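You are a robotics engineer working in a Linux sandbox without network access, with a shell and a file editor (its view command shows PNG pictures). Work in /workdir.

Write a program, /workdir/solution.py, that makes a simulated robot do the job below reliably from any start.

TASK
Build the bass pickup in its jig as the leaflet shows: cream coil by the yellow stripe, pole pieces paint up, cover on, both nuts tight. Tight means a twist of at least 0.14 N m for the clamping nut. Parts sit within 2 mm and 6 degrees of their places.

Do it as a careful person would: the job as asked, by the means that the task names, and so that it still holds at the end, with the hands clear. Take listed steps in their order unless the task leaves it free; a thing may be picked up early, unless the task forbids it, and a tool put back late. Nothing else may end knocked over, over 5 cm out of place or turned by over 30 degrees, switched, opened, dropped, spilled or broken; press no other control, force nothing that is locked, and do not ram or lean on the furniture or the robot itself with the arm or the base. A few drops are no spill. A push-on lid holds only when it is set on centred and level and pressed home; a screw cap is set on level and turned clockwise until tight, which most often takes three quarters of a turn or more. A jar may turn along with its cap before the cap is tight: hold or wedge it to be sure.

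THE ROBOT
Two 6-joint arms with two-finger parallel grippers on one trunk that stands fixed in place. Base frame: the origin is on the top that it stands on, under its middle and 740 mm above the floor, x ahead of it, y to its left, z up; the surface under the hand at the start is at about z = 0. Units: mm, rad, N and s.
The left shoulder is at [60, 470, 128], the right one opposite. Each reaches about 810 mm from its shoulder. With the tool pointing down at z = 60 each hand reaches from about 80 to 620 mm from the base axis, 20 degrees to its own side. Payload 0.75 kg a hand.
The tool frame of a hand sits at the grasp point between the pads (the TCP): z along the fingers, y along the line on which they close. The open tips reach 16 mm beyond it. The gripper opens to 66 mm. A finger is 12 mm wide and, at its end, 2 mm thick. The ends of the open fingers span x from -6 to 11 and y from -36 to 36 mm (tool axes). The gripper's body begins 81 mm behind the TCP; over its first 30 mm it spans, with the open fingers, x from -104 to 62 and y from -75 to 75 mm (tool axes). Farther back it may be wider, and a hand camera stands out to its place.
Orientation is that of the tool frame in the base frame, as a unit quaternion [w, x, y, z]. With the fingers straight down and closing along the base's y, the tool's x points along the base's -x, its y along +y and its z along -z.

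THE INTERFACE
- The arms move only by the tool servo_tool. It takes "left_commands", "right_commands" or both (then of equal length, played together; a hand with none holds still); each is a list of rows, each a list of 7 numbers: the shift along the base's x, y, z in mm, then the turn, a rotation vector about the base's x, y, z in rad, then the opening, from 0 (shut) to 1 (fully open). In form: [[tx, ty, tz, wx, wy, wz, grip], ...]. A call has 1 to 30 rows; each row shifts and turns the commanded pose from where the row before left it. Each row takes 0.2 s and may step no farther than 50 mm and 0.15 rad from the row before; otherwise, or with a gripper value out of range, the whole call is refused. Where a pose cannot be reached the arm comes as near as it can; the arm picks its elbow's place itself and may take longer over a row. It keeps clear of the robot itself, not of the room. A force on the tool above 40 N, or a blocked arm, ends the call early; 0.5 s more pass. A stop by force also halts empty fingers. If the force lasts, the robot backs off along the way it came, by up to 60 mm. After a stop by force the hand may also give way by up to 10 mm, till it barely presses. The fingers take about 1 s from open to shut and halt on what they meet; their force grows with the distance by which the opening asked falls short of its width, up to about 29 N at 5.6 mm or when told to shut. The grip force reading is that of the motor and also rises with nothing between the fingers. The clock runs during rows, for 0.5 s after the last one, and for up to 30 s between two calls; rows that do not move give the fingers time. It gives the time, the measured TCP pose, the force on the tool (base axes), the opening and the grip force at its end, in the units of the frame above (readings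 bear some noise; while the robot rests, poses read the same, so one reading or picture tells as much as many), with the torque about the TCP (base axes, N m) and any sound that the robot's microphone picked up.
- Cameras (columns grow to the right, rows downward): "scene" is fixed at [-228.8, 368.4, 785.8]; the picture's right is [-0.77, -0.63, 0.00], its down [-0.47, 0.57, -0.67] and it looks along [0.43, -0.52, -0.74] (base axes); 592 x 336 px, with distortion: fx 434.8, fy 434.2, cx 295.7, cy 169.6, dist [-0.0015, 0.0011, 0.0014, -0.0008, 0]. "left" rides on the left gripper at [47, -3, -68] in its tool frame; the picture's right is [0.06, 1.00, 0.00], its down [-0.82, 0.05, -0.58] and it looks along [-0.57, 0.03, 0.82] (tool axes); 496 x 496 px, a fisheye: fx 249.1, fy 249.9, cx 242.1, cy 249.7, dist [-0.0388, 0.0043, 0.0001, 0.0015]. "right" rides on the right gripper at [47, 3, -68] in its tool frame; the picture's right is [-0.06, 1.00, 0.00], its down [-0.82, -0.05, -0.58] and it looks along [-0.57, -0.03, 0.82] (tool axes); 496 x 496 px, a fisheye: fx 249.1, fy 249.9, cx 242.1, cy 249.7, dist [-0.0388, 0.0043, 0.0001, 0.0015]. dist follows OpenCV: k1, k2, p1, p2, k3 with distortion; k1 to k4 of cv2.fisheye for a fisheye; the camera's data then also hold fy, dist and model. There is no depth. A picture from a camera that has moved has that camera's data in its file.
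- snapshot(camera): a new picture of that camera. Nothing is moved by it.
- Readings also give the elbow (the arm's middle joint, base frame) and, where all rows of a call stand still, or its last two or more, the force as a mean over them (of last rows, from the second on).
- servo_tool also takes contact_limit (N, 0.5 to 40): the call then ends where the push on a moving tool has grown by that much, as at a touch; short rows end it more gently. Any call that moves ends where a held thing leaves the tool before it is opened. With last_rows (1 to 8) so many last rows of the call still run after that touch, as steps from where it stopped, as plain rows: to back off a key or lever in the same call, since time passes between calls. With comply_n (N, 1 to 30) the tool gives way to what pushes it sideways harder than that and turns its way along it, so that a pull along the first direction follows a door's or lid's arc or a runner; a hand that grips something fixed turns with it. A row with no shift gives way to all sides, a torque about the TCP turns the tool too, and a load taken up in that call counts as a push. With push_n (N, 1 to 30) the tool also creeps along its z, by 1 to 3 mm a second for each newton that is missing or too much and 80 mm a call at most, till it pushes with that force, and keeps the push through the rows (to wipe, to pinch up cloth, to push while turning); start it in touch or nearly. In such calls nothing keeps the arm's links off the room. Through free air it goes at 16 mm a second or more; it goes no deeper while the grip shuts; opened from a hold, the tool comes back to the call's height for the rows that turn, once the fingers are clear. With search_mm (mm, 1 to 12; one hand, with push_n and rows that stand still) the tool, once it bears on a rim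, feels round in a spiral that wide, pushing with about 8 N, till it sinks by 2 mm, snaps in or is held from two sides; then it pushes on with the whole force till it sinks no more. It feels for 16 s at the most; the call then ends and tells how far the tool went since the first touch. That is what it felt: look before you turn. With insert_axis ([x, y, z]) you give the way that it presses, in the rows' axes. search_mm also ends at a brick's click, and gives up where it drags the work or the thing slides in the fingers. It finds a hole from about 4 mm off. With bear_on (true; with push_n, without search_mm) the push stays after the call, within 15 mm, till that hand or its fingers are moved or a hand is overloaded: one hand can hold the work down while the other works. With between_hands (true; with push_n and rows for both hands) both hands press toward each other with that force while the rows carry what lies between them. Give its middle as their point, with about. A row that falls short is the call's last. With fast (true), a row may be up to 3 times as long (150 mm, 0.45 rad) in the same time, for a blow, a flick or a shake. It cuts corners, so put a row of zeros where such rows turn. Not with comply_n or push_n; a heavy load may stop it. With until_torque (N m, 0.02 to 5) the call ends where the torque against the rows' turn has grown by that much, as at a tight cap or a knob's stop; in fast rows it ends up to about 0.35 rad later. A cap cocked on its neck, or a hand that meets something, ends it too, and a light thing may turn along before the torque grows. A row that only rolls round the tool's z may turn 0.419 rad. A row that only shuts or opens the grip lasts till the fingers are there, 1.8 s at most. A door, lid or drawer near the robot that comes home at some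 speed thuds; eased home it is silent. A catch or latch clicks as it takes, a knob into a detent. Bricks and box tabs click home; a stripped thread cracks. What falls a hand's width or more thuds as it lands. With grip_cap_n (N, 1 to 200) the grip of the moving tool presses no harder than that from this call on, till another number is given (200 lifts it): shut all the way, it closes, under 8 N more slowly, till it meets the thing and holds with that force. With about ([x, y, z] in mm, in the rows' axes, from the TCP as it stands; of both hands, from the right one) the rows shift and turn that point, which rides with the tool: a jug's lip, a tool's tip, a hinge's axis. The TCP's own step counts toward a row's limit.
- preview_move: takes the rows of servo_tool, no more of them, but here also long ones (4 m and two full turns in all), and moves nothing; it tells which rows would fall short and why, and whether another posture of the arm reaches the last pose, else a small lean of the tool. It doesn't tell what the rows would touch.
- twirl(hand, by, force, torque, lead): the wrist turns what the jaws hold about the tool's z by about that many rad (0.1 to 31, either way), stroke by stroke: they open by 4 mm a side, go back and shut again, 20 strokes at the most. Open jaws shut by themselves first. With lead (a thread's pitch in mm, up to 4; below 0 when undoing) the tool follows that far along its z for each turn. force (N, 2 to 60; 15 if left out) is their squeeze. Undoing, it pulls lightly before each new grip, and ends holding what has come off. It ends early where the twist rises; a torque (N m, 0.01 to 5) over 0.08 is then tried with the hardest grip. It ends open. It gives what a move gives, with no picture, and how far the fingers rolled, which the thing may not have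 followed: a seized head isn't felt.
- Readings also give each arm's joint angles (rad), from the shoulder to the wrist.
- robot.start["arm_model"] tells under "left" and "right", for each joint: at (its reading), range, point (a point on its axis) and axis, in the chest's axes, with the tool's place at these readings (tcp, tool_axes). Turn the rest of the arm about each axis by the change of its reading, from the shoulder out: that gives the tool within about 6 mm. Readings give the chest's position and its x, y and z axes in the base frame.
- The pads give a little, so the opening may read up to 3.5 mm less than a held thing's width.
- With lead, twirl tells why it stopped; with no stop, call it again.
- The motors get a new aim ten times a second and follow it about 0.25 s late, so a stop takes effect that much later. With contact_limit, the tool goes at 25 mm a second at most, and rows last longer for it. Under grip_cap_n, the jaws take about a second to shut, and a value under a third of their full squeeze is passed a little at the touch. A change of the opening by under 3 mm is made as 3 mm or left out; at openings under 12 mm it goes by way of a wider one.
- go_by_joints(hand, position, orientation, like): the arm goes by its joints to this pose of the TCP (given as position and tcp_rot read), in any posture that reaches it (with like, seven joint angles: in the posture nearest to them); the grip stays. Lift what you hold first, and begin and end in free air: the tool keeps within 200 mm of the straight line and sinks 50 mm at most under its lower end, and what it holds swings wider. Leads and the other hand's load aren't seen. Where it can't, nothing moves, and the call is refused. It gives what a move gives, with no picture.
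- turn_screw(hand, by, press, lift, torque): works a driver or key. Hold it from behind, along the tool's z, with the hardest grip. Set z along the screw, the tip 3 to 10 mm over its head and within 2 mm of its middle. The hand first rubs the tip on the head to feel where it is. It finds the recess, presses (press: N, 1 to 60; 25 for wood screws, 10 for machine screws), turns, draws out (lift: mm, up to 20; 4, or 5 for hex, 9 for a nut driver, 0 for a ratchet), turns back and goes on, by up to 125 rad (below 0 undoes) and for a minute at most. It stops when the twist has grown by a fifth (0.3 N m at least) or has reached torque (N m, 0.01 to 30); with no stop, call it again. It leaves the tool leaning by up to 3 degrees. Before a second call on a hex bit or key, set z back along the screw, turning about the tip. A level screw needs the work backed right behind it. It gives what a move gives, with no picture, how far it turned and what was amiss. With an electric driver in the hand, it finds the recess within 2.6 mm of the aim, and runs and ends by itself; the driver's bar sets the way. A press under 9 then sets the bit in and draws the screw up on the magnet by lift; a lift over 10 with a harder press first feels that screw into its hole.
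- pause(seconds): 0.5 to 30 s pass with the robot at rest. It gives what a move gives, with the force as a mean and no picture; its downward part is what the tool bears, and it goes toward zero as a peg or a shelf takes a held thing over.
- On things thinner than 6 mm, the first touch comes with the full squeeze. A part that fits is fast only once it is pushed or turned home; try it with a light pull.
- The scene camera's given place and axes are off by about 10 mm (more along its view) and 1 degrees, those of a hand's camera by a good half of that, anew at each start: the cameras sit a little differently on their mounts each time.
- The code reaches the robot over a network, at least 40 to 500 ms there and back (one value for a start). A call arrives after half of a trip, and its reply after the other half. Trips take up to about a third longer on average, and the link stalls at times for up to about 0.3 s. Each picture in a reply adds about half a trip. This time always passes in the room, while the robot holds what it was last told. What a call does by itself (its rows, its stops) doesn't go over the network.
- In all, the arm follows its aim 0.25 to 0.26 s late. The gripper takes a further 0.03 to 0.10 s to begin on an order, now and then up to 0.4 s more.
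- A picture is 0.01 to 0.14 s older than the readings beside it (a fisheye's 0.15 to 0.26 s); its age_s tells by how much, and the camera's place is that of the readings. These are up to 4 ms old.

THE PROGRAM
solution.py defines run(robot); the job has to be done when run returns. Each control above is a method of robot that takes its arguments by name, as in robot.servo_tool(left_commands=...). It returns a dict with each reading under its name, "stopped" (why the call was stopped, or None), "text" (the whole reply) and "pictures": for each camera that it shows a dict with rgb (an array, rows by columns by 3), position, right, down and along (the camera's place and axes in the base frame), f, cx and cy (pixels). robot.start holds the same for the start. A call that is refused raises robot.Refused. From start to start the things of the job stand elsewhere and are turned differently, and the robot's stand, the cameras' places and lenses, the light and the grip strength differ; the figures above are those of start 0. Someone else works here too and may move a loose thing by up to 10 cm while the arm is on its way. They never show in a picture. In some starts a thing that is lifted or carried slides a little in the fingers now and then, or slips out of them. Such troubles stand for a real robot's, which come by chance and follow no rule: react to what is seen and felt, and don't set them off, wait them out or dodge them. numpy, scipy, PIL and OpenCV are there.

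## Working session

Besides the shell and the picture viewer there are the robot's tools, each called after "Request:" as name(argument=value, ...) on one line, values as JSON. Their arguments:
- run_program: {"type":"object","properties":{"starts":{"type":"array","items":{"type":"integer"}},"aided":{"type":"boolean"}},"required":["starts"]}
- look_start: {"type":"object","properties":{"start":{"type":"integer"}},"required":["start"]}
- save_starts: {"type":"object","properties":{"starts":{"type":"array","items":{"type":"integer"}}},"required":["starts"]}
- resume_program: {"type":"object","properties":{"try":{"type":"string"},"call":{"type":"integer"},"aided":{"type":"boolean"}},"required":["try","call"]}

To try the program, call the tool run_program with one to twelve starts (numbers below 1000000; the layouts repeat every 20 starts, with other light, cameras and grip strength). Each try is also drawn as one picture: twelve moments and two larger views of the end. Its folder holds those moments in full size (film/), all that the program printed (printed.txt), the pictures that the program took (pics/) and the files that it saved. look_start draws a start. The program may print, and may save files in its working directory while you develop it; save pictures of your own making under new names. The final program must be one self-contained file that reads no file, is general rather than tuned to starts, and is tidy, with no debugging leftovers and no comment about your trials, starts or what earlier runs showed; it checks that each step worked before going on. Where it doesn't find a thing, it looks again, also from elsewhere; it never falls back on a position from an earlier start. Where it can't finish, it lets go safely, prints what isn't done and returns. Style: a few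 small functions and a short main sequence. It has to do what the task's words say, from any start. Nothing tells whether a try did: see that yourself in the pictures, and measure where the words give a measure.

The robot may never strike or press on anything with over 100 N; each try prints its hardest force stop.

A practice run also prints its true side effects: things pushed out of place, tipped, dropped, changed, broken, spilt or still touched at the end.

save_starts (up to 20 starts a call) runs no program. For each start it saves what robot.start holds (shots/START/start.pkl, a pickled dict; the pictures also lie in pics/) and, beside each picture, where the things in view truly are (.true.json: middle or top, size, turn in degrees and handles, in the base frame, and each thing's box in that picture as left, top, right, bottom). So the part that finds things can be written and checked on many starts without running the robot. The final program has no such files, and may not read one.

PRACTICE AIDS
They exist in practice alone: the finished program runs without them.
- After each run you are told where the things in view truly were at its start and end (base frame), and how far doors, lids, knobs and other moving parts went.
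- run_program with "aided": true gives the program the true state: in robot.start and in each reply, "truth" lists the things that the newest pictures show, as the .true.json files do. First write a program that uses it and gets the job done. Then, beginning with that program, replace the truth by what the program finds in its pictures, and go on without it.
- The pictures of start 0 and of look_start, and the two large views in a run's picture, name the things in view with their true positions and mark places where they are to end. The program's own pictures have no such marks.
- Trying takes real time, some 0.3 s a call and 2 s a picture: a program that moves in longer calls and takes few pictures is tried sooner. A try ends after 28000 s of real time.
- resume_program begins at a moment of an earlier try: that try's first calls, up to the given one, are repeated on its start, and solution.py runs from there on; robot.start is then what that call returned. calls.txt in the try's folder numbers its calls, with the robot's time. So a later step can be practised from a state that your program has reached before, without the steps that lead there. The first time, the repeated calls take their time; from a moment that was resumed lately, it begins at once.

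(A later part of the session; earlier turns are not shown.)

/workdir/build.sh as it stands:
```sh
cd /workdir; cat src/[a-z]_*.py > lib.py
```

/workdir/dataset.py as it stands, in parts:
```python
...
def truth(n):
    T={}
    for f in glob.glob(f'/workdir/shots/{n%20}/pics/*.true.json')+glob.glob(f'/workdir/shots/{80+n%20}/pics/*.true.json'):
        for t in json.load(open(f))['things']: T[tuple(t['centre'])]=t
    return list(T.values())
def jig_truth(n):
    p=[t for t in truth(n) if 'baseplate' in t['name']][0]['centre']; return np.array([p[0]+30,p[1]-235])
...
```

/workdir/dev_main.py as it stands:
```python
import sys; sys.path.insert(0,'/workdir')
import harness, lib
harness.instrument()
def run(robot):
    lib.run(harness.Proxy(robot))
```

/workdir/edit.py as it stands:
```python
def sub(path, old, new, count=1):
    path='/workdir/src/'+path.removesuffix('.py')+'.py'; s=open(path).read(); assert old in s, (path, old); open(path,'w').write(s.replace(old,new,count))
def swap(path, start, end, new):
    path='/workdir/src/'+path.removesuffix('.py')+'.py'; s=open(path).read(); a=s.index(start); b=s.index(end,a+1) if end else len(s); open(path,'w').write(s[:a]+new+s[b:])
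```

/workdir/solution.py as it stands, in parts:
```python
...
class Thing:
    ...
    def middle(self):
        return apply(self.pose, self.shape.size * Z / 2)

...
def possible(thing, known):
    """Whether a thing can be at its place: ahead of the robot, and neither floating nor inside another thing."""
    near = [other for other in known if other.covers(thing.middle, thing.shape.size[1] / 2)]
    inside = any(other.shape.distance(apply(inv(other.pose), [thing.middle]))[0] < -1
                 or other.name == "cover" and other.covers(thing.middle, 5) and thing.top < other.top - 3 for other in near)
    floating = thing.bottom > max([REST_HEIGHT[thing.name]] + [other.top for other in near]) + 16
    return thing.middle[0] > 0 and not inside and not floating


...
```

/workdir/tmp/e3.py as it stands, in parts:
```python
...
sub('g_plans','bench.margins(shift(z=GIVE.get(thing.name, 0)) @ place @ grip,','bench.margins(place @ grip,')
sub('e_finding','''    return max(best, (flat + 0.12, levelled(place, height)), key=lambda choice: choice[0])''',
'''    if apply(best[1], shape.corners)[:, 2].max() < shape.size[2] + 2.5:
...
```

Request:
run_program(starts=[100,101,102,103,104,105,106,107,108,109,110,111])

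```text
start 100: the program ran to its end; ended at 2216 s after 1259 calls; force stops 0; side effects: none; picture: runs/101_start100/film.png
truly, at the start (base frame, mm): pickup baseplate middle [233.0, 185.0, 18.0], turned -90.0 degrees; pickup coil middle [416.0, 22.0, 6.0], turned 140.0 degrees; pole piece middle [73.0, -230.0, 10.0], turned -43.0 degrees; pole piece middle [144.0, -315.0, 10.0], turned 14.0 degrees; pole piece middle [153.0, -176.0, 10.0], turned 116.0 degrees; pole piece middle [191.0, -347.0, 10.0], turned -127.0 degrees; pickup coil middle [317.0, 140.0, 6.0], turned 90.0 degrees; pole piece middle [173.0, -229.0, 10.0], turned 5.0 degrees; pole piece middle [222.0, -330.0, 14.0], turned -90.0 degrees; pole piece middle [205.0, -193.0, 10.0], turned 113.0 degrees; pole piece middle [114.0, -221.0, 10.0], turned 143.0 degrees; pickup cover middle [426.0, 152.0, 10.0], turned -117.0 degrees; clamping nut middle [379.0, -98.0, 11.0], turned -174.0 degrees; clamping nut middle [330.0, -231.0, 11.0], turned 122.0 degrees; leaflet middle [602.0, -106.0, 133.0], turned -90.0 degrees
truly, at the end (base frame, mm): pickup baseplate middle [262.0, -50.0, 32.0], turned -90.0 degrees; pickup coil middle [246.0, -50.0, 36.0], turned 90.0 degrees; pole piece middle [246.0, -60.0, 40.0], turned 3.0 degrees; pole piece middle [246.0, -41.0, 40.0], turned 44.0 degrees; pole piece middle [246.0, -79.0, 40.0], turned 109.0 degrees; pole piece middle [246.0, -22.0, 40.0], turned 132.0 degrees; pickup coil middle [279.0, -50.0, 36.0], turned -90.0 degrees; pole piece middle [279.0, -60.0, 40.0], turned 48.0 degrees; pole piece middle [279.0, -22.0, 40.0], turned -20.0 degrees; pole piece middle [279.0, -79.0, 40.0], turned 105.0 degrees; pole piece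 middle [280.0, -41.0, 40.0], turned -168.0 degrees; pickup cover middle [263.0, -51.0, 40.0], turned -90.0 degrees; clamping nut middle [263.0, 13.0, 48.0], turned 99.0 degrees; clamping nut middle [263.0, -113.0, 48.0], turned 133.0 degrees

start 101: the program ran to its end; ended at 1626 s after 1203 calls; force stops 0; side effects: none; picture: runs/101_start101/film.png
truly, at the start (base frame, mm): pickup baseplate middle [233.0, 185.0, 18.0], turned -90.0 degrees; pickup coil middle [315.0, 151.0, 6.0], turned 119.0 degrees; pole piece middle [125.0, -104.0, 10.0], turned -19.0 degrees; pole piece middle [76.0, -249.0, 10.0], turned 90.0 degrees; pole piece middle [109.0, -248.0, 10.0], turned 130.0 degrees; pole piece middle [254.0, -330.0, 14.0], turned -90.0 degrees; pickup coil middle [252.0, 338.0, 6.0], turned 152.0 degrees; pole piece middle [82.0, -173.0, 10.0], turned 87.0 degrees; pole piece middle [222.0, -330.0, 14.0], turned -90.0 degrees; pole piece middle [416.0, -167.0, 10.0], turned -14.0 degrees; pole piece middle [172.0, -212.0, 10.0], turned 78.0 degrees; pickup cover middle [402.0, 151.0, 10.0], turned -81.0 degrees; clamping nut middle [381.0, -65.0, 11.0], turned 66.0 degrees; clamping nut middle [314.0, -233.0, 11.0], turned -64.0 degrees; leaflet middle [590.0, 4.0, 133.0], turned -97.0 degrees
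truly, at the end (base frame, mm): pickup baseplate middle [263.0, -50.0, 32.0], turned 90.0 degrees; pickup coil middle [246.0, -50.0, 36.0], turned -90.0 degrees; pole piece middle [246.0, -60.0, 40.0], turned 15.0 degrees; pole piece middle [246.0, -22.0, 40.0], turned 105.0 degrees; pole piece middle [246.0, -79.0, 40.0], turned 106.0 degrees; pole piece middle [246.0, -41.0, 40.0], turned -15.0 degrees; pickup coil middle [279.0, -50.0, 36.0], turned -90.0 degrees; pole piece middle [279.0, -60.0, 40.0], turned 135.0 degrees; pole piece middle [280.0, -22.0, 40.0], turned -44.0 degrees; pole piece middle [280.0, -41.0, 40.0], turned -15.0 degrees; pole piece middle [279.0, -79.0, 40.0], turned 75.0 degrees; pickup cover middle [263.0, -51.0, 40.0], turned -90.0 degrees; clamping nut middle [263.0, -113.0, 48.0], turned -54.0 degrees; clamping nut middle [263.0, 13.0, 48.0], turned 102.0 degrees

start 102: the program ran to its end; ended at 1848 s after 1247 calls; force stops 0; side effects: none; picture: runs/101_start102/film.png
truly, at the start (base frame, mm): pickup baseplate middle [133.0, 235.0, 18.0], turned -90.0 degrees; pickup coil middle [199.0, 164.0, 6.0], turned 75.0 degrees; pole piece middle [35.0, -76.0, 10.0], turned -86.0 degrees; pole piece middle [52.0, -145.0, 10.0], turned 166.0 degrees; pole piece middle [64.0, -103.0, 10.0], turned -132.0 degrees; pole piece middle [190.0, -291.0, 10.0], turned 159.0 degrees; pickup coil middle [371.0, 310.0, 6.0], turned -79.0 degrees; pole piece middle [25.0, -145.0, 10.0], turned 7.0 degrees; pole piece middle [101.0, -330.0, 10.0], turned -108.0 degrees; pole piece middle [277.0, -50.0, 10.0], turned 15.0 degrees; pole piece middle [16.0, -204.0, 10.0], turned -149.0 degrees; pickup cover middle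 [293.0, 170.0, 10.0], turned -63.0 degrees; clamping nut middle [337.0, -83.0, 11.0], turned 99.0 degrees; clamping nut middle [363.0, -287.0, 11.0], turned -49.0 degrees; leaflet middle [487.0, 4.0, 133.0], turned -87.0 degrees
truly, at the end (base frame, mm): pickup baseplate middle [163.0, 0.0, 32.0], turned -90.0 degrees; pickup coil middle [146.0, 0.0, 36.0], turned -90.0 degrees; pole piece middle [146.0, 28.0, 40.0], turned -100.0 degrees; pole piece middle [146.0, -29.0, 40.0], turned 176.0 degrees; pole piece middle [145.0, 9.0, 40.0], turned 14.0 degrees; pole piece middle [146.0, -10.0, 40.0], turned -138.0 degrees; pickup coil middle [179.0, 0.0, 36.0], turned 90.0 degrees; pole piece middle [179.0, 9.0, 40.0], turned 77.0 degrees; pole piece middle [179.0, 28.0, 40.0], turned 77.0 degrees; pole piece middle [179.0, -29.0, 40.0], turned 18.0 degrees; pole piece middle [179.0, -10.0, 40.0], turned -133.0 degrees; pickup cover middle [162.0, -1.0, 40.0], turned -90.0 degrees; clamping nut middle [163.0, 63.0, 48.0], turned 160.0 degrees; clamping nut middle [163.0, -63.0, 48.0], turned -27.0 degrees
Mishap on trying to fit a cream coil: stopped in row 4 (left hand): the held thing left the tool; the commanded pose is now the measured one

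start 103: the program ran to its end; ended at 2260 s after 1572 calls; force stops 0; side effects: none; picture: runs/101_start103/film.png
truly, at the start (base frame, mm): pickup baseplate middle [83.0, 185.0, 18.0], turned -90.0 degrees; pickup coil middle [259.0, -26.0, 6.0], turned 172.0 degrees; pole piece middle [-58.0, -236.0, 10.0], turned -107.0 degrees; pole piece middle [130.0, -327.0, 10.0], turned 170.0 degrees; pole piece middle [252.0, -236.0, 10.0], turned -160.0 degrees; pole piece middle [206.0, -301.0, 10.0], turned 89.0 degrees; pickup coil middle [190.0, 282.0, 6.0], turned -95.0 degrees; pole piece middle [171.0, -371.0, 10.0], turned 43.0 degrees; pole piece middle [149.0, -288.0, 10.0], turned 139.0 degrees; pole piece middle [-9.0, -360.0, 10.0], turned -142.0 degrees; pickup cover middle [238.0, 104.0, 10.0], turned -96.0 degrees; clamping nut middle [183.0, -215.0, 11.0], turned -65.0 degrees; clamping nut middle [295.0, -272.0, 11.0], turned -86.0 degrees; leaflet middle [437.0, -117.0, 133.0], turned -89.0 degrees
truly, at the end (base frame, mm): pickup baseplate middle [113.0, -49.0, 32.0], turned -90.0 degrees; pickup coil middle [96.0, -50.0, 36.0], turned -90.0 degrees; pole piece middle [96.0, -59.0, 40.0], turned -105.0 degrees; pole piece middle [97.0, -21.0, 40.0], turned 135.0 degrees; pole piece middle [96.0, -78.0, 40.0], turned -165.0 degrees; pole piece middle [96.0, -40.0, 40.0], turned 135.0 degrees; pickup coil middle [129.0, -50.0, 36.0], turned -90.0 degrees; pole piece middle [130.0, -21.0, 40.0], turned -45.0 degrees; pole piece middle [130.0, -59.0, 40.0], turned 105.0 degrees; pole piece middle [130.0, -78.0, 40.0], turned 135.0 degrees; pole piece middle [130.0, -40.0, 40.0], turned -165.0 degrees; pickup cover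 middle [114.0, -51.0, 40.0], turned -90.0 degrees; clamping nut middle [113.0, -113.0, 48.0], turned -158.0 degrees; clamping nut middle [113.0, 13.0, 48.0], turned 80.0 degrees; leaflet middle [437.0, -117.0, 133.0], turned -89.0 degrees
Mishap on trying to fit a blue pole: no blue part is in sight

start 104: the program ran to its end; ended at 2046 s after 1388 calls; force stops 0; side effects: none; picture: runs/101_start104/film.png
truly, at the start (base frame, mm): pickup baseplate middle [283.0, 235.0, 18.0], turned -90.0 degrees; pickup coil middle [353.0, 139.0, 6.0], turned 3.0 degrees; pole piece middle [173.0, -217.0, 10.0], turned 56.0 degrees; pole piece middle [161.0, -257.0, 10.0], turned -20.0 degrees; pole piece middle [245.0, -256.0, 10.0], turned 78.0 degrees; pole piece middle [304.0, -280.0, 14.0], turned -90.0 degrees; pickup coil middle [374.0, 355.0, 6.0], turned -120.0 degrees; pole piece middle [327.0, -144.0, 10.0], turned -153.0 degrees; pole piece middle [187.0, -182.0, 10.0], turned -105.0 degrees; pole piece middle [213.0, -101.0, 10.0], turned -8.0 degrees; pole piece middle [304.0, -250.0, 14.0], turned -90.0 degrees; pickup cover middle [476.0, 210.0, 10.0], turned -97.0 degrees; clamping nut middle [467.0, -148.0, 11.0], turned -49.0 degrees; clamping nut middle [392.0, -337.0, 11.0], turned -81.0 degrees; leaflet middle [633.0, -102.0, 133.0], turned -97.0 degrees
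truly, at the end (base frame, mm): pickup baseplate middle [313.0, 0.0, 32.0], turned -90.0 degrees; pickup coil middle [296.0, 0.0, 36.0], turned 90.0 degrees; pole piece middle [296.0, -10.0, 40.0], turned -73.0 degrees; pole piece middle [296.0, -29.0, 40.0], turned -96.0 degrees; pole piece middle [296.0, 28.0, 40.0], turned -167.0 degrees; pole piece middle [296.0, 9.0, 40.0], turned 165.0 degrees; pickup coil middle [329.0, 0.0, 36.0], turned -90.0 degrees; pole piece middle [330.0, -29.0, 40.0], turned -135.0 degrees; pole piece middle [330.0, -10.0, 40.0], turned 135.0 degrees; pole piece middle [329.0, 9.0, 40.0], turned -135.0 degrees; pole piece middle [330.0, 28.0, 40.0], turned 164.0 degrees; pickup cover middle [314.0, -1.0, 40.0], turned -90.0 degrees; clamping nut middle [313.0, 63.0, 48.0], turned 144.0 degrees; clamping nut middle [313.0, -63.0, 48.0], turned 142.0 degrees
Mishap on trying to fit a nut: the nut is no longer where it was
Mishap on trying to fit a nut: the nut is no longer where it was
Mishap on trying to fit a nut: the nut is no longer where it was

start 105: the program ran to its end; ended at 1819 s after 1246 calls; force stops 0; side effects: none; picture: runs/101_start105/film.png
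truly, at the start (base frame, mm): pickup baseplate middle [133.0, 185.0, 18.0], turned -90.0 degrees; pickup coil middle [205.0, 159.0, 6.0], turned -94.0 degrees; pole piece middle [143.0, -191.0, 10.0], turned 70.0 degrees; pickup coil middle [149.0, 324.0, 6.0], turned -25.0 degrees; pole piece middle [203.0, -241.0, 10.0], turned 143.0 degrees; pickup cover middle [323.0, 186.0, 10.0], turned -121.0 degrees; clamping nut middle [233.0, -141.0, 11.0], turned 89.0 degrees; clamping nut middle [219.0, -199.0, 11.0], turned 130.0 degrees; leaflet middle [421.0, -170.0, 133.0], turned -81.0 degrees
truly, at the end (base frame, mm): pickup baseplate middle [162.0, -50.0, 32.0], turned -90.0 degrees; pickup coil middle [146.0, -50.0, 36.0], turned -90.0 degrees; pole piece middle [146.0, -60.0, 40.0], turned -4.0 degrees; pole piece middle [146.0, -22.0, 40.0], turned -45.0 degrees; pole piece middle [145.0, -79.0, 40.0], turned 77.0 degrees; pole piece middle [146.0, -41.0, 40.0], turned -64.0 degrees; pickup coil middle [179.0, -50.0, 36.0], turned 90.0 degrees; pole piece middle [179.0, -41.0, 40.0], turned 74.0 degrees; pole piece middle [179.0, -60.0, 40.0], turned 110.0 degrees; pole piece middle [179.0, -22.0, 40.0], turned -30.0 degrees; pole piece middle [179.0, -79.0, 40.0], turned 164.0 degrees; pickup cover middle [163.0, -51.0, 40.0], turned -90.0 degrees; clamping nut middle [163.0, -113.0, 48.0], turned -81.0 degrees; clamping nut middle [163.0, 13.0, 48.0], turned -146.0 degrees; leaflet middle [421.0, -170.0, 133.0], turned -81.0 degrees
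Mishap on trying to fit a cover: the cover is no longer where it was

start 106: the program ran to its end; ended at 2135 s after 1299 calls; force stops 0; side effects: none; picture: runs/101_start106/film.png
truly, at the start (base frame, mm): pickup baseplate middle [233.0, 185.0, 18.0], turned -90.0 degrees; pickup coil middle [280.0, 81.0, 6.0], turned 173.0 degrees; pole piece middle [297.0, -226.0, 5.0], turned 93.0 degrees; pole piece middle [166.0, -201.0, 10.0], turned -10.0 degrees; pole piece middle [222.0, -300.0, 14.0], turned 134.0 degrees; pickup coil middle [268.0, 339.0, 6.0], turned 155.0 degrees; pole piece middle [346.0, -77.0, 10.0], turned -162.0 degrees; pole piece middle [77.0, -249.0, 10.0], turned -102.0 degrees; pole piece middle [180.0, -158.0, 10.0], turned 106.0 degrees; pole piece middle [254.0, -300.0, 14.0], turned -90.0 degrees; pickup cover middle [376.0, 272.0, 10.0], turned 79.0 degrees; clamping nut middle [433.0, -165.0, 15.0], turned -109.0 degrees; clamping nut middle [403.0, -268.0, 11.0], turned -140.0 degrees; leaflet middle [590.0, -115.0, 133.0], turned -81.0 degrees
truly, at the end (base frame, mm): pickup baseplate middle [263.0, -50.0, 32.0], turned -90.0 degrees; pickup coil middle [247.0, -50.0, 36.0], turned -90.0 degrees; pole piece middle [247.0, -22.0, 40.0], turned 45.0 degrees; pole piece middle [247.0, -41.0, 40.0], turned 128.0 degrees; pole piece middle [246.0, -79.0, 40.0], turned -18.0 degrees; pole piece middle [247.0, -60.0, 40.0], turned -167.0 degrees; pickup coil middle [280.0, -50.0, 36.0], turned -90.0 degrees; pole piece middle [280.0, -60.0, 40.0], turned -102.0 degrees; pole piece middle [280.0, -41.0, 40.0], turned -75.0 degrees; pole piece middle [280.0, -79.0, 40.0], turned 60.0 degrees;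 pole piece middle [280.0, -22.0, 40.0], turned -18.0 degrees; pickup cover middle [263.0, -51.0, 40.0], turned 90.0 degrees; clamping nut middle [263.0, -113.0, 48.0], turned 145.0 degrees; clamping nut middle [263.0, 13.0, 48.0], turned -8.0 degrees

start 107: the program ran to its end; ended at 1897 s after 1180 calls; force stops 0; side effects: none; picture: runs/101_start107/film.png
truly, at the start (base frame, mm): pickup baseplate middle [283.0, 235.0, 18.0], turned -90.0 degrees; pickup coil middle [381.0, 165.0, 6.0], turned 162.0 degrees; pole piece middle [362.0, -178.0, 10.0], turned -61.0 degrees; pole piece middle [272.0, -250.0, 14.0], turned -90.0 degrees; pole piece middle [304.0, -220.0, 14.0], turned -90.0 degrees; pole piece middle [365.0, -352.0, 10.0], turned -14.0 degrees; pickup coil middle [436.0, 353.0, 6.0], turned 170.0 degrees; pole piece middle [342.0, -125.0, 10.0], turned -4.0 degrees; pole piece middle [272.0, -280.0, 14.0], turned -90.0 degrees; pole piece middle [304.0, -190.0, 14.0], turned -90.0 degrees; pole piece middle [304.0, -250.0, 14.0], turned -90.0 degrees; pickup cover middle [487.0, 208.0, 10.0], turned -94.0 degrees; clamping nut middle [395.0, -126.0, 11.0], turned 42.0 degrees; clamping nut middle [462.0, -223.0, 11.0], turned -155.0 degrees; leaflet middle [649.0, -71.0, 133.0], turned -87.0 degrees
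truly, at the end (base frame, mm): pickup baseplate middle [313.0, 0.0, 32.0], turned -90.0 degrees; pickup coil middle [296.0, 0.0, 36.0], turned 90.0 degrees; pole piece middle [296.0, -10.0, 40.0], turned -5.0 degrees; pole piece middle [296.0, 28.0, 40.0], turned 164.0 degrees; pole piece middle [296.0, 9.0, 40.0], turned 166.0 degrees; pole piece middle [296.0, -29.0, 40.0], turned -39.0 degrees; pickup coil middle [329.0, 0.0, 36.0], turned -90.0 degrees; pole piece middle [329.0, -29.0, 40.0], turned -101.0 degrees; pole piece middle [329.0, -10.0, 40.0], turned 166.0 degrees; pole piece middle [329.0, 28.0, 40.0], turned 164.0 degrees; pole piece middle [329.0, 9.0, 40.0], turned 168.0 degrees; pickup cover middle [313.0, -1.0, 40.0], turned -90.0 degrees; clamping nut middle [313.0, -63.0, 48.0], turned 92.0 degrees; clamping nut middle [313.0, 63.0, 48.0], turned -65.0 degrees

start 108: the program ran to its end; ended at 2463 s after 1321 calls; force stops 0; side effects: none; picture: runs/101_start108/film.png
truly, at the start (base frame, mm): pickup baseplate middle [283.0, 235.0, 18.0], turned -90.0 degrees; pickup coil middle [417.0, 2.0, 6.0], turned 115.0 degrees; pole piece middle [272.0, -190.0, 14.0], turned -90.0 degrees; pole piece middle [139.0, -233.0, 10.0], turned -138.0 degrees; pole piece middle [365.0, -195.0, 10.0], turned -155.0 degrees; pole piece middle [337.0, -353.0, 10.0], turned 80.0 degrees; pickup coil middle [386.0, 213.0, 6.0], turned -5.0 degrees; pole piece middle [76.0, -216.0, 10.0], turned -82.0 degrees; pole piece middle [221.0, -213.0, 10.0], turned -144.0 degrees; pole piece middle [412.0, -106.0, 10.0], turned 156.0 degrees; pole piece middle [182.0, -230.0, 10.0], turned 100.0 degrees; pickup cover middle [497.0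, 197.0, 10.0], turned 87.0 degrees; clamping nut middle [337.0, -148.0, 11.0], turned -106.0 degrees; clamping nut middle [386.0, -347.0, 11.0], turned -157.0 degrees; leaflet middle [619.0, -108.0, 133.0], turned -90.0 degrees
truly, at the end (base frame, mm): pickup baseplate middle [313.0, 0.0, 32.0], turned -90.0 degrees; pickup coil middle [297.0, 0.0, 36.0], turned 90.0 degrees; pole piece middle [296.0, 28.0, 40.0], turned 153.0 degrees; pole piece middle [296.0, 9.0, 40.0], turned 99.0 degrees; pole piece middle [297.0, -10.0, 40.0], turned -97.0 degrees; pole piece middle [296.0, -29.0, 40.0], turned 54.0 degrees; pickup coil middle [329.0, 0.0, 36.0], turned 90.0 degrees; pole piece middle [329.0, 9.0, 40.0], turned 162.0 degrees; pole piece middle [329.0, -29.0, 40.0], turned 108.0 degrees; pole piece middle [329.0, 28.0, 40.0], turned 138.0 degrees; pole piece middle [329.0, -10.0, 40.0], turned -16.0 degrees; pickup cover middle [312.0, -1.0, 40.0], turned 90.0 degrees; clamping nut middle [313.0, 63.0, 48.0], turned 55.0 degrees; clamping nut middle [313.0, -63.0, 48.0], turned -143.0 degrees

start 109: the program ran to its end; ended at 2245 s after 1306 calls; force stops 0; side effects: none; picture: runs/101_start109/film.png
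truly, at the start (base frame, mm): pickup baseplate middle [133.0, 235.0, 18.0], turned -90.0 degrees; pickup coil middle [80.0, 51.0, 6.0], turned 82.0 degrees; pole piece middle [154.0, -190.0, 14.0], turned -166.0 degrees; pole piece middle [97.0, -223.0, 10.0], turned -22.0 degrees; pole piece middle [-32.0, -101.0, 10.0], turned -162.0 degrees; pole piece middle [154.0, -280.0, 14.0], turned -90.0 degrees; pickup coil middle [178.0, 349.0, 6.0], turned -5.0 degrees; pole piece middle [133.0, -104.0, 10.0], turned 35.0 degrees; pole piece middle [23.0, -165.0, 10.0], turned 82.0 degrees; pole piece middle [207.0, -146.0, 10.0], turned 40.0 degrees; pole piece middle [41.0, -216.0, 10.0], turned -20.0 degrees; pickup cover middle [304.0, 224.0, 10.0], turned 95.0 degrees; clamping nut middle [266.0, -142.0, 11.0], turned -102.0 degrees; clamping nut middle [369.0, -278.0, 11.0], turned 75.0 degrees; leaflet middle [475.0, -20.0, 133.0], turned -94.0 degrees
truly, at the end (base frame, mm): pickup baseplate middle [163.0, 1.0, 32.0], turned -90.0 degrees; pickup coil middle [147.0, 1.0, 36.0], turned 90.0 degrees; pole piece middle [147.0, -28.0, 40.0], turned -165.0 degrees; pole piece middle [147.0, 29.0, 40.0], turned 45.0 degrees; pole piece middle [147.0, 10.0, 40.0], turned -45.0 degrees; pole piece middle [147.0, -9.0, 40.0], turned -45.0 degrees; pickup coil middle [180.0, 0.0, 36.0], turned 90.0 degrees; pole piece middle [180.0, 29.0, 40.0], turned 45.0 degrees; pole piece middle [180.0, 10.0, 40.0], turned 135.0 degrees; pole piece middle [180.0, -28.0, 40.0], turned 45.0 degrees; pole piece middle [180.0, -9.0, 40.0], turned 15.0 degrees; pickup cover middle [163.0, -1.0, 40.0], turned 90.0 degrees; clamping nut middle [163.0, 63.0, 48.0], turned -81.0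 degrees; clamping nut middle [163.0, -63.0, 48.0], turned -28.0 degrees
Mishap on trying to fit a black coil: the coil is no longer where it was

start 110: the program ran to its end; ended at 2161 s after 1283 calls; force stops 0; side effects: none; picture: runs/101_start110/film.png
truly, at the start (base frame, mm): pickup baseplate middle [133.0, 185.0, 18.0], turned -90.0 degrees; pickup coil middle [206.0, 109.0, 6.0], turned -131.0 degrees; pole piece middle [36.0, -207.0, 10.0], turned -116.0 degrees; pole piece middle [191.0, -404.0, 10.0], turned 70.0 degrees; pole piece middle [-4.0, -238.0, 10.0], turned 63.0 degrees; pole piece middle [9.0, -289.0, 10.0], turned -138.0 degrees; pickup coil middle [175.0, 325.0, 6.0], turned -117.0 degrees; pole piece middle [47.0, -270.0, 10.0], turned 28.0 degrees; pole piece middle [237.0, -296.0, 10.0], turned -121.0 degrees; pole piece middle [63.0, -62.0, 10.0], turned -147.0 degrees; pole piece middle [183.0, -289.0, 10.0], turned 154.0 degrees; pickup cover middle [348.0, 212.0, 10.0], turned 59.0 degrees; clamping nut middle [262.0, -224.0, 11.0], turned -135.0 degrees; clamping nut middle [254.0, -345.0, 11.0], turned 103.0 degrees; leaflet middle [406.0, -102.0, 133.0], turned -89.0 degrees
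truly, at the end (base frame, mm): pickup baseplate middle [163.0, -49.0, 32.0], turned -90.0 degrees; pickup coil middle [147.0, -49.0, 36.0], turned -90.0 degrees; pole piece middle [147.0, -78.0, 40.0], turned -135.0 degrees; pole piece middle [147.0, -21.0, 40.0], turned 165.0 degrees; pole piece middle [147.0, -59.0, 40.0], turned 105.0 degrees; pole piece middle [147.0, -40.0, 40.0], turned -165.0 degrees; pickup coil middle [180.0, -50.0, 36.0], turned 90.0 degrees; pole piece middle [180.0, -40.0, 40.0], turned 45.0 degrees; pole piece middle [179.0, -78.0, 40.0], turned -165.0 degrees; pole piece middle [180.0, -21.0, 40.0], turned -15.0 degrees; pole piece middle [180.0, -59.0, 40.0], turned -105.0 degrees; pickup cover middle [163.0, -51.0, 40.0], turned 90.0 degrees; clamping nut middle [163.0, 13.0, 48.0], turned 157.0 degrees; clamping nut middle [163.0, -113.0, 48.0], turned -157.0 degrees; leaflet middle [406.0, -102.0, 133.0], turned -89.0 degrees

start 111: the program ran to its end; ended at 1964 s after 1100 calls; force stops 0; side effects: none; picture: runs/101_start111/film.png
truly, at the start (base frame, mm): pickup baseplate middle [283.0, 235.0, 18.0], turned -90.0 degrees; pickup coil middle [441.0, 13.0, 6.0], turned -69.0 degrees; pole piece middle [197.0, -69.0, 10.0], turned 88.0 degrees; pole piece middle [125.0, -156.0, 10.0], turned -173.0 degrees; pole piece middle [329.0, -255.0, 10.0], turned -59.0 degrees; pole piece middle [362.0, -376.0, 10.0], turned 98.0 degrees; pickup coil middle [371.0, 249.0, 6.0], turned 139.0 degrees; pole piece middle [180.0, -234.0, 10.0], turned 0.0 degrees; pole piece middle [218.0, -371.0, 10.0], turned 95.0 degrees; pole piece middle [315.0, -160.0, 10.0], turned 151.0 degrees; pole piece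 middle [355.0, -190.0, 10.0], turned 139.0 degrees; pickup cover middle [467.0, 153.0, 10.0], turned -86.0 degrees; clamping nut middle [434.0, -138.0, 11.0], turned -4.0 degrees; clamping nut middle [383.0, -241.0, 11.0], turned -95.0 degrees; leaflet middle [641.0, 48.0, 133.0], turned -87.0 degrees
truly, at the end (base frame, mm): pickup baseplate middle [313.0, 0.0, 32.0], turned -90.0 degrees; pickup coil middle [297.0, 0.0, 36.0], turned -90.0 degrees; pole piece middle [297.0, -10.0, 40.0], turned -45.0 degrees; pole piece middle [297.0, 9.0, 40.0], turned 57.0 degrees; pole piece middle [296.0, 28.0, 40.0], turned -161.0 degrees; pole piece middle [297.0, -29.0, 40.0], turned 89.0 degrees; pickup coil middle [329.0, 0.0, 36.0], turned 90.0 degrees; pole piece middle [329.0, -10.0, 40.0], turned -116.0 degrees; pole piece middle [329.0, 9.0, 40.0], turned -22.0 degrees; pole piece middle [329.0, 28.0, 40.0], turned -70.0 degrees; pole piece middle [329.0, -29.0, 40.0], turned 48.0 degrees; pickup cover middle [313.0, -1.0, 40.0], turned -90.0 degrees; clamping nut middle [313.0, 63.0, 48.0], turned 73.0 degrees; clamping nut middle [313.0, -63.0, 48.0], turned -24.0 degrees
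```

```bash
cd /workdir && cp solution.py final_v2.py && ls runs/101_start100 runs/101_start100/film && ls runs/101_start100/pics | tail -3 && cat runs/101_start1*/printed.txt | cut -c1-150; cat ends.py | head -30
```

```text
runs/101_start100:
calls.txt
film
film.png
pics
printed.txt
solution.py

runs/101_start100/film:
00_0s.png
01_57s.png
02_112s.png
03_178s.png
04_315s.png
05_486s.png
06_781s.png
07_964s.png
08_1188s.png
09_1461s.png
10_1803s.png
11_2216s.png
922_right.png
998_right.json
998_right.png
Mishap on trying to fit a cream coil: stopped in row 4 (left hand): the held thing left the tool; the commanded pose is now the measured one
Mishap on trying to fit a blue pole: no blue part is in sight
Mishap on trying to fit a nut: the nut is no longer where it was
Mishap on trying to fit a nut: the nut is no longer where it was
Mishap on trying to fit a nut: the nut is no longer where it was
Mishap on trying to fit a cover: the cover is no longer where it was
Mishap on trying to fit a black coil: the coil is no longer where it was
"""Summarise the logs of a batch: mishaps, odd replies, nips."""
import sys,glob,re
for f in sorted(sum((glob.glob(f'runs/{r}*/log.txt') for r in sys.argv[1:]),[])):
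    t=open(f).read()
    print(f.split('/')[1], 'TROUBLE',len(re.findall('TROUBLE',t)), 'DRAG',t.count('DRAG'), 'fetch',t.count('FETCH'), 'odd',set(re.findall(r'ODD \d+ (.{0,60})',t)), 'nips',[max(map(float,m.split())) for m in re.findall(r'nip \[([^\]]*)\]',t)])
```

View /workdir/runs/101_start104/film.png

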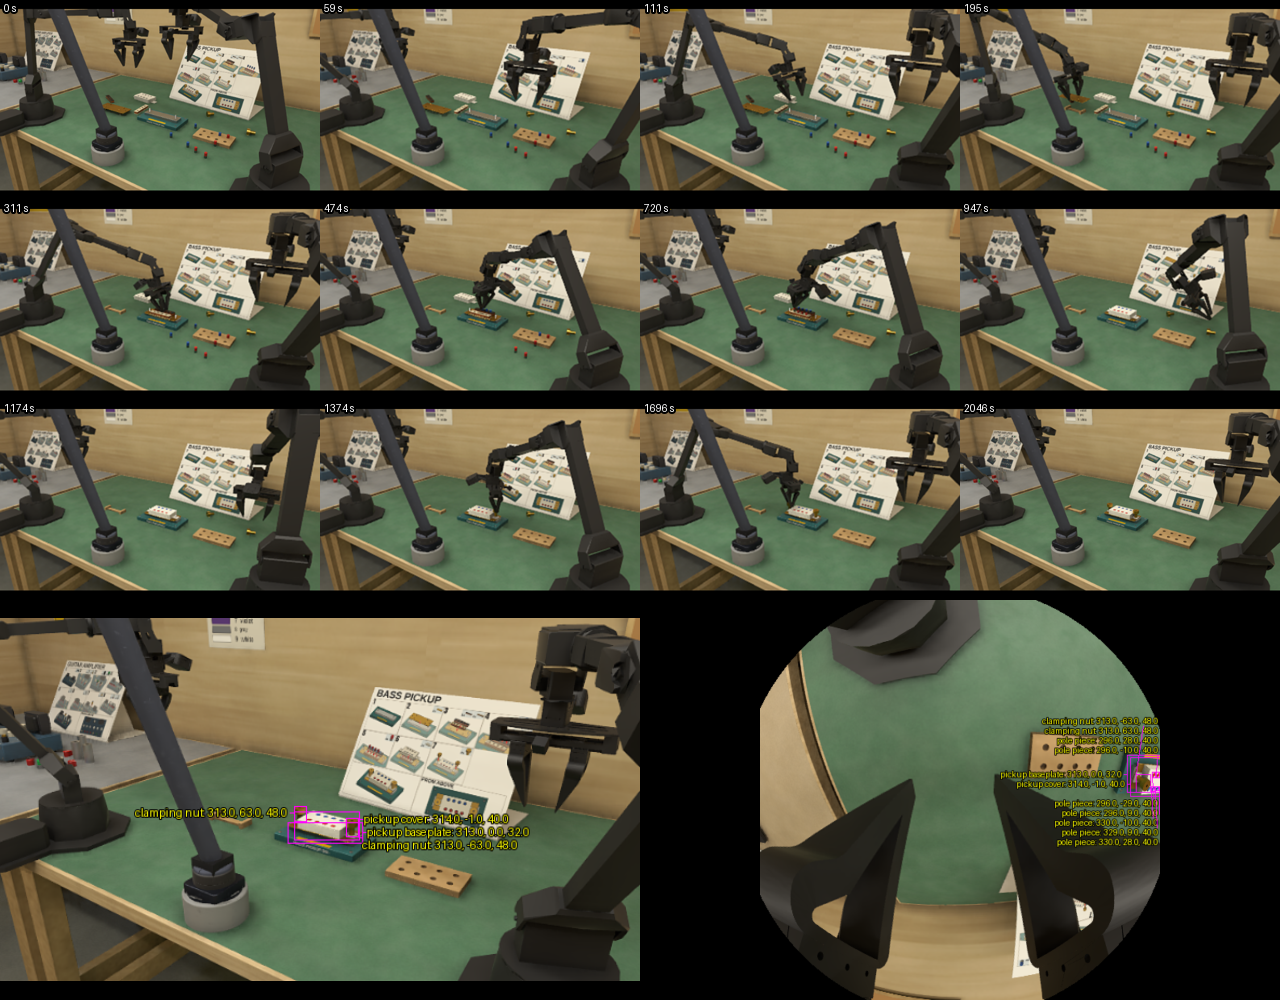

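```bash
cd /workdir && cat > tmp/last.py <<'E'
import sys,glob,cv2,numpy as np,os
ims=[]
for d in sorted(glob.glob(f'runs/{sys.argv[1]}_start*')):
    fs=sorted(glob.glob(d+'/pics/*t.png'),key=lambda f:int(os.path.basename(f).split('_')[0]))
    im=cv2.imread(fs[-1])[::-1,::-1][150:480,80:420].copy()
    im=(255*(im/255.)**.75).astype(np.uint8)
    cv2.putText(im,d.split('start')[1]+' '+os.path.basename(fs[-1]),(4,16),0,.55,(0,255,255),1,cv2.LINE_AA); ims.append(im)
while len(ims)%4: ims.append(0*ims[0])
cv2.imwrite('tmp/last.png',np.vstack([np.hstack(ims[i:i+4]) for i in range(0,len(ims),4)]))
E
python tmp/last.py 101
```

```text
(no output)
```

View /workdir/tmp/last.png

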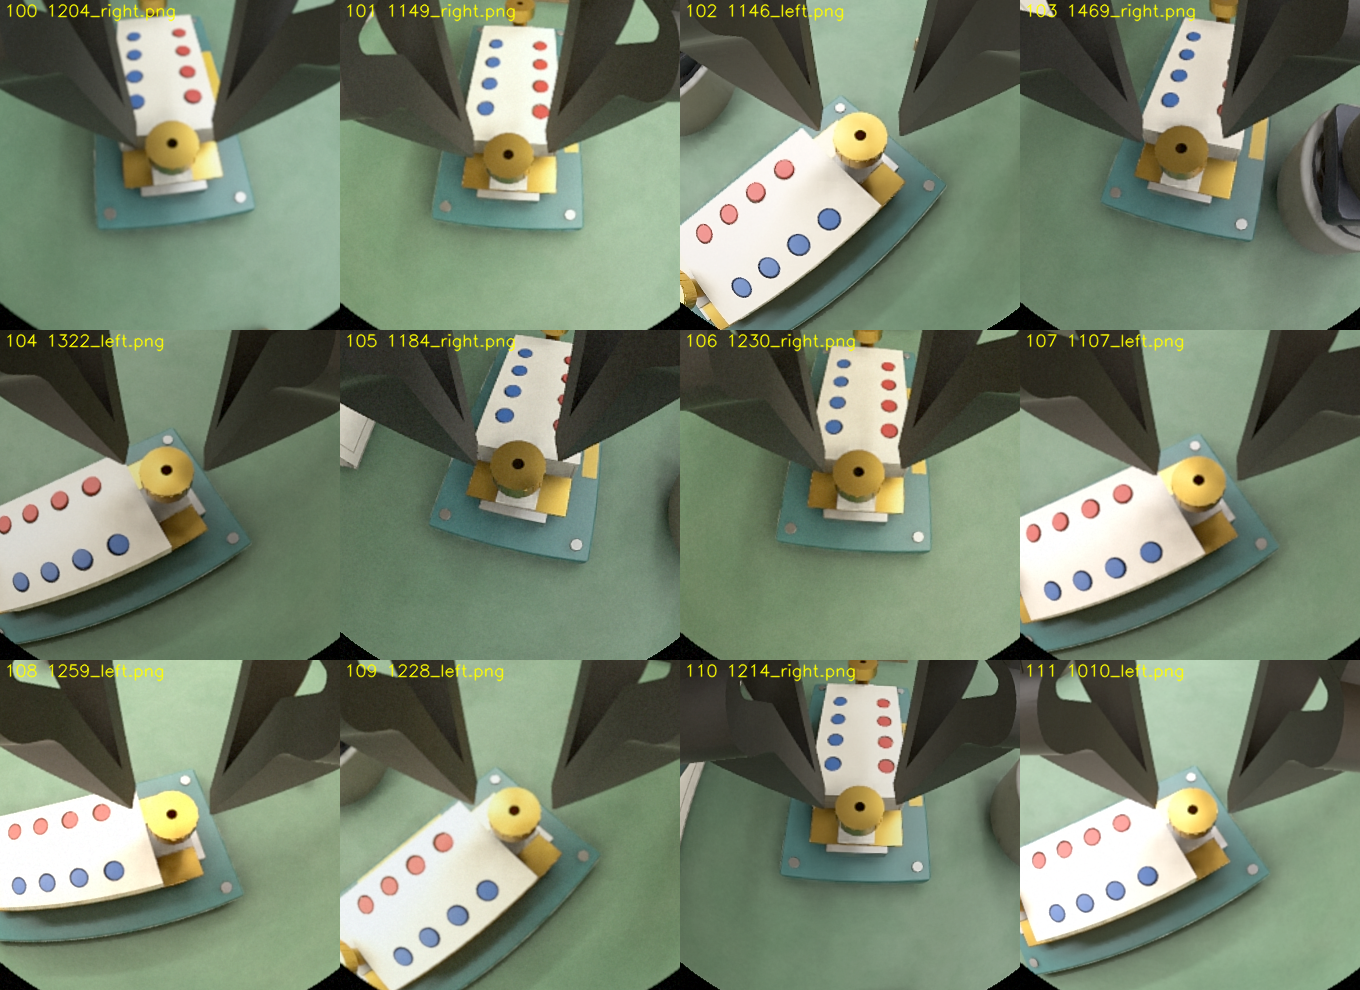

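```bash
cd /workdir && python - <<'E'
from edit import *
sub('e_finding','"""Whether a thing can be at its place: ahead of the robot, and neither floating nor inside another thing."""','"""Whether a thing can be at its place: not as far from the jig as the table\'s edges, nor floating, nor inside another thing."""')
sub('e_finding','    return thing.middle[0] > 0 and not inside and not floating','    jig = next(other for other in known if other.name == "jig")\n    return abs(thing.middle[0] - jig.middle[0]) < 330 and not inside and not floating')
E
sh build.sh && cp dev_main.py solution.py && python show.py 099_start99 73 && cat > tmp/q3.py <<'E'
from dataset import *
import collections
lo=collections.defaultdict(list)
for n in range(1000,1020):
    J=jig_truth(n)
    for t in truth(n):
        if 'centre' in t: lo[t['name']].append(t['centre'][0]-J[0])
for k,v in lo.items(): print(k,round(min(v)),round(max(v)))
E
cp tmp/q3.py q3.py; python q3.py; rm q3.py
```

```text
pickup baseplate -30 -30
pickup coil -90 208
pole piece -237 162
pickup cover 113 228
clamping nut -21 206
leaflet 233 353
```

Request:
run_program(starts=[104])

```text
start 104: the program ran to its end; ended at 1522 s after 1025 calls; force stops 0; side effects: none; picture: runs/102_start104/film.png
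truly, at the start (base frame, mm): pickup baseplate middle [283.0, 235.0, 18.0], turned -90.0 degrees; pickup coil middle [353.0, 139.0, 6.0], turned 3.0 degrees; pole piece middle [173.0, -217.0, 10.0], turned 56.0 degrees; pole piece middle [161.0, -257.0, 10.0], turned -20.0 degrees; pole piece middle [245.0, -256.0, 10.0], turned 78.0 degrees; pole piece middle [304.0, -280.0, 14.0], turned -90.0 degrees; pickup coil middle [374.0, 355.0, 6.0], turned -120.0 degrees; pole piece middle [327.0, -144.0, 10.0], turned -153.0 degrees; pole piece middle [187.0, -182.0, 10.0], turned -105.0 degrees; pole piece middle [213.0, -101.0, 10.0], turned -8.0 degrees; pole piece middle [304.0, -250.0, 14.0], turned -90.0 degrees; pickup cover middle [476.0, 210.0, 10.0], turned -97.0 degrees; clamping nut middle [467.0, -148.0, 11.0], turned -49.0 degrees; clamping nut middle [392.0, -337.0, 11.0], turned -81.0 degrees; leaflet middle [633.0, -102.0, 133.0], turned -97.0 degrees
truly, at the end (base frame, mm): pickup baseplate middle [313.0, 0.0, 32.0], turned -90.0 degrees; pickup coil middle [297.0, 0.0, 36.0], turned 90.0 degrees; pole piece middle [297.0, -29.0, 40.0], turned 19.0 degrees; pole piece middle [297.0, -10.0, 40.0], turned -161.0 degrees; pole piece middle [297.0, 28.0, 40.0], turned -13.0 degrees; pole piece middle [297.0, 9.0, 40.0], turned 168.0 degrees; pickup coil middle [330.0, 0.0, 36.0], turned -90.0 degrees; pole piece middle [330.0, -29.0, 40.0], turned 126.0 degrees; pole piece middle [330.0, -10.0, 40.0], turned 135.0 degrees; pole piece middle [330.0, 9.0, 40.0], turned -135.0 degrees; pole piece middle [330.0, 28.0, 40.0], turned 165.0 degrees; pickup cover middle [313.0, -1.0, 40.0], turned -90.0 degrees; clamping nut middle [313.0, 63.0, 48.0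], turned 155.0 degrees; clamping nut middle [313.0, -63.0, 48.0], turned -66.0 degrees
```

```bash
cd /workdir && python - <<'E'
from edit import *
sub('e_finding','"""Whether a thing can be at its place: not as far from the jig as the table\'s edges, nor floating, nor inside another thing."""','"""Whether a thing can be at its place: not out at the table\'s near edge, nor floating, nor inside another thing."""')
sub('e_finding','abs(thing.middle[0] - jig.middle[0]) < 330','thing.middle[0] > jig.middle[0] - 300')
E
sh build.sh; python ends.py 102; grep "track nut" -A1 runs/102_start104/log.txt | cut -c1-100; awk '$2>900 && $2<1330 && $4=="snapshot"{printf "%s:%d ",$1,$2}' runs/101_start104/calls.txt
```

```text
102_start104 TROUBLE 0 DRAG 0 fetch 16 odd {'stopped in row 5 (right hand) the torque grew by the amount ', 'stopped in row 5 (left hand) the torque grew by the amount a'} nips [0.28, 0.3, 0.39, 0.36]
[98] track nut 0.86 68 [-0.2  1.2 -0.7  0.  -0.   0. ]
   filled 0.94
[99] track nut 0.90 63 [-0.2 -0.1  0.6 -0.2 -0.   0. ]
   filled 0.95
--
[101] track nut 0.85 57 [-2.   1.4  0.4  0.  -0.   0. ]
   filled 0.94
[102] track nut 0.75 54 [-0.4 -0.3  0.7 -0.   0.   0. ]
   filled 0.91
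--
[110] track nut 0.83 67 [-0.1  0.9 -0.2 -1.2  0.  -0. ]
   filled 0.93
[111] track nut 0.76 52 [-0.1  0.8 -0.2  1.3 -0.  -0. ]
   filled 0.94
--
[113] track nut 0.90 60 [-1.5  3.3  0.3 -0.  -0.  -0. ]
   filled 0.92
[114] track nut 0.72 51 [ 0.  -0.2  0.6 -0.  -0.   0. ]
   filled 0.91
736:903 739:908 742:912 745:916 753:945 760:955 763:959 766:963 769:968 774:978 777:983 780:988 882:1017 885:1021 888:1026 891:1030 899:1068 906:1078 909:1082 912:1086 915:1091 920:1105 923:1109 926:1115 942:1142 945:1147 948:1151 951:1155 956:1182 958:1184 966:1196 979:1227 982:1232 985:1236 988:1240 996:1271 998:1273 1010:1296 1027:1324 1030:1328 
```

```bash
cd /workdir && python - <<'E'
import cv2,glob,numpy as np
ims=[]
for n in (753,760,899,906,956,958,966,996):
    f=glob.glob(f'runs/101_start104/pics/{n}_*t.png')[0]
    im=cv2.imread(f)[::-1,::-1][100:460,68:428].copy(); im=(255*(im/255.)**.75).astype(np.uint8)
    cv2.putText(im,f.split('/')[-1],(4,16),0,.55,(0,255,255),1,cv2.LINE_AA); ims.append(im)
cv2.imwrite('tmp/s.png',np.vstack([np.hstack(ims[:4]),np.hstack(ims[4:])]))
E
```

```text
Traceback (most recent call last):
  File "<stdin>", line 4, in <module>
IndexError: list index out of range
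```

View /workdir/tmp/s.png

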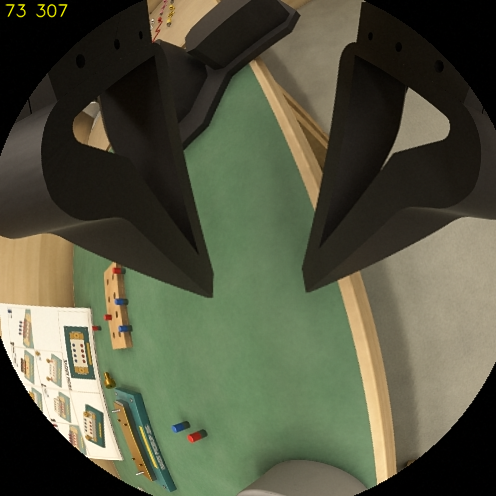

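```bash
cd /workdir && ls runs/101_start104/pics | grep png | sort -n | tr '\n' ' ' | cut -c1-2600
```

```text
000_left.png 000_right.png 000_scene.png 011_left.png 016_left.png 020_left.png 024_left.png 027_left.png 034_right.png 039_right.png 043_right.png 047_right.png 052_right.png 057_right.png 060_right.png 064_right.png 068_right.png 072_right.png 078_left.png 082_left.png 085_left.png 089_left.png 092_left.png 097_left.png 101_left.png 107_right.png 110_right.png 116_left.png 121_left.png 132_left.png 135_left.png 141_left.png 155_left.png 160_left.png 162_left.png 173_left.png 176_left.png 191_left.png 196_left.png 199_left.png 208_left.png 212_left.png 223_left.png 253_right.png 257_right.png 268_right.png 271_right.png 278_right.png 282_right.png 296_right.png 297_right.png 301_right.png 304_right.png 314_right.png 317_right.png 329_right.png 330_right.png 336_right.png 340_right.png 351_right.png 354_right.png 364_right.png 365_right.png 369_right.png 372_right.png 379_right.png 384_right.png 395_right.png 396_right.png 500_right.png 504_right.png 516_right.png 519_right.png 531_right.png 532_right.png 537_right.png 541_right.png 548_right.png 551_right.png 565_right.png 566_right.png 570_right.png 572_right.png 582_right.png 584_right.png 597_right.png 598_right.png 605_right.png 607_right.png 619_right.png 622_right.png 637_right.png 638_right.png 643_left.png 645_left.png 653_left.png 657_left.png 661_left.png 670_left.png 736_right.png 739_right.png 742_right.png 745_right.png 754_right.png 761_right.png 764_right.png 767_right.png 770_right.png 775_right.png 778_right.png 781_right.png 786_right.png 789_right.png 792_right.png 795_right.png 803_right.png 811_right.png 814_right.png 817_right.png 820_right.png 825_right.png 828_right.png 831_right.png 934_right.png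 937_right.png 940_right.png 943_right.png 952_right.png 959_right.png 962_right.png 965_right.png 968_right.png 973_right.png 977_right.png 980_right.png 996_right.png 999_right.png 1002_right.png 1005_right.png 1011_right.png 1013_right.png 1021_right.png 1034_right.png 1037_right.png 1041_right.png 1044_right.png 1052_right.png 1054_right.png 1066_right.png 1084_right.png 1087_right.png 1097_right.png 1101_right.png 1173_right.png 1182_right.png 1187_right.png 1192_right.png 1197_right.png 1205_right.png 1207_right.png 1220_right.png 1235_left.png 1239_left.png 1248_left.png 1252_left.png 1322_left.png 
```

```bash
cd /workdir && python - <<'E'
import cv2,glob,numpy as np
ims=[]
for n in (754,803,952,959,962,965,1011,1013):
    f=glob.glob(f'runs/101_start104/pics/{n}_*t.png')[0]
    im=cv2.imread(f)[::-1,::-1][100:460,68:428].copy(); im=(255*(im/255.)**.75).astype(np.uint8)
    cv2.putText(im,f.split('/')[-1],(4,16),0,.55,(0,255,255),1,cv2.LINE_AA); ims.append(im)
cv2.imwrite('tmp/s2.png',np.vstack([np.hstack(ims[:4]),np.hstack(ims[4:])]))
E
```

```text
(no output)
```

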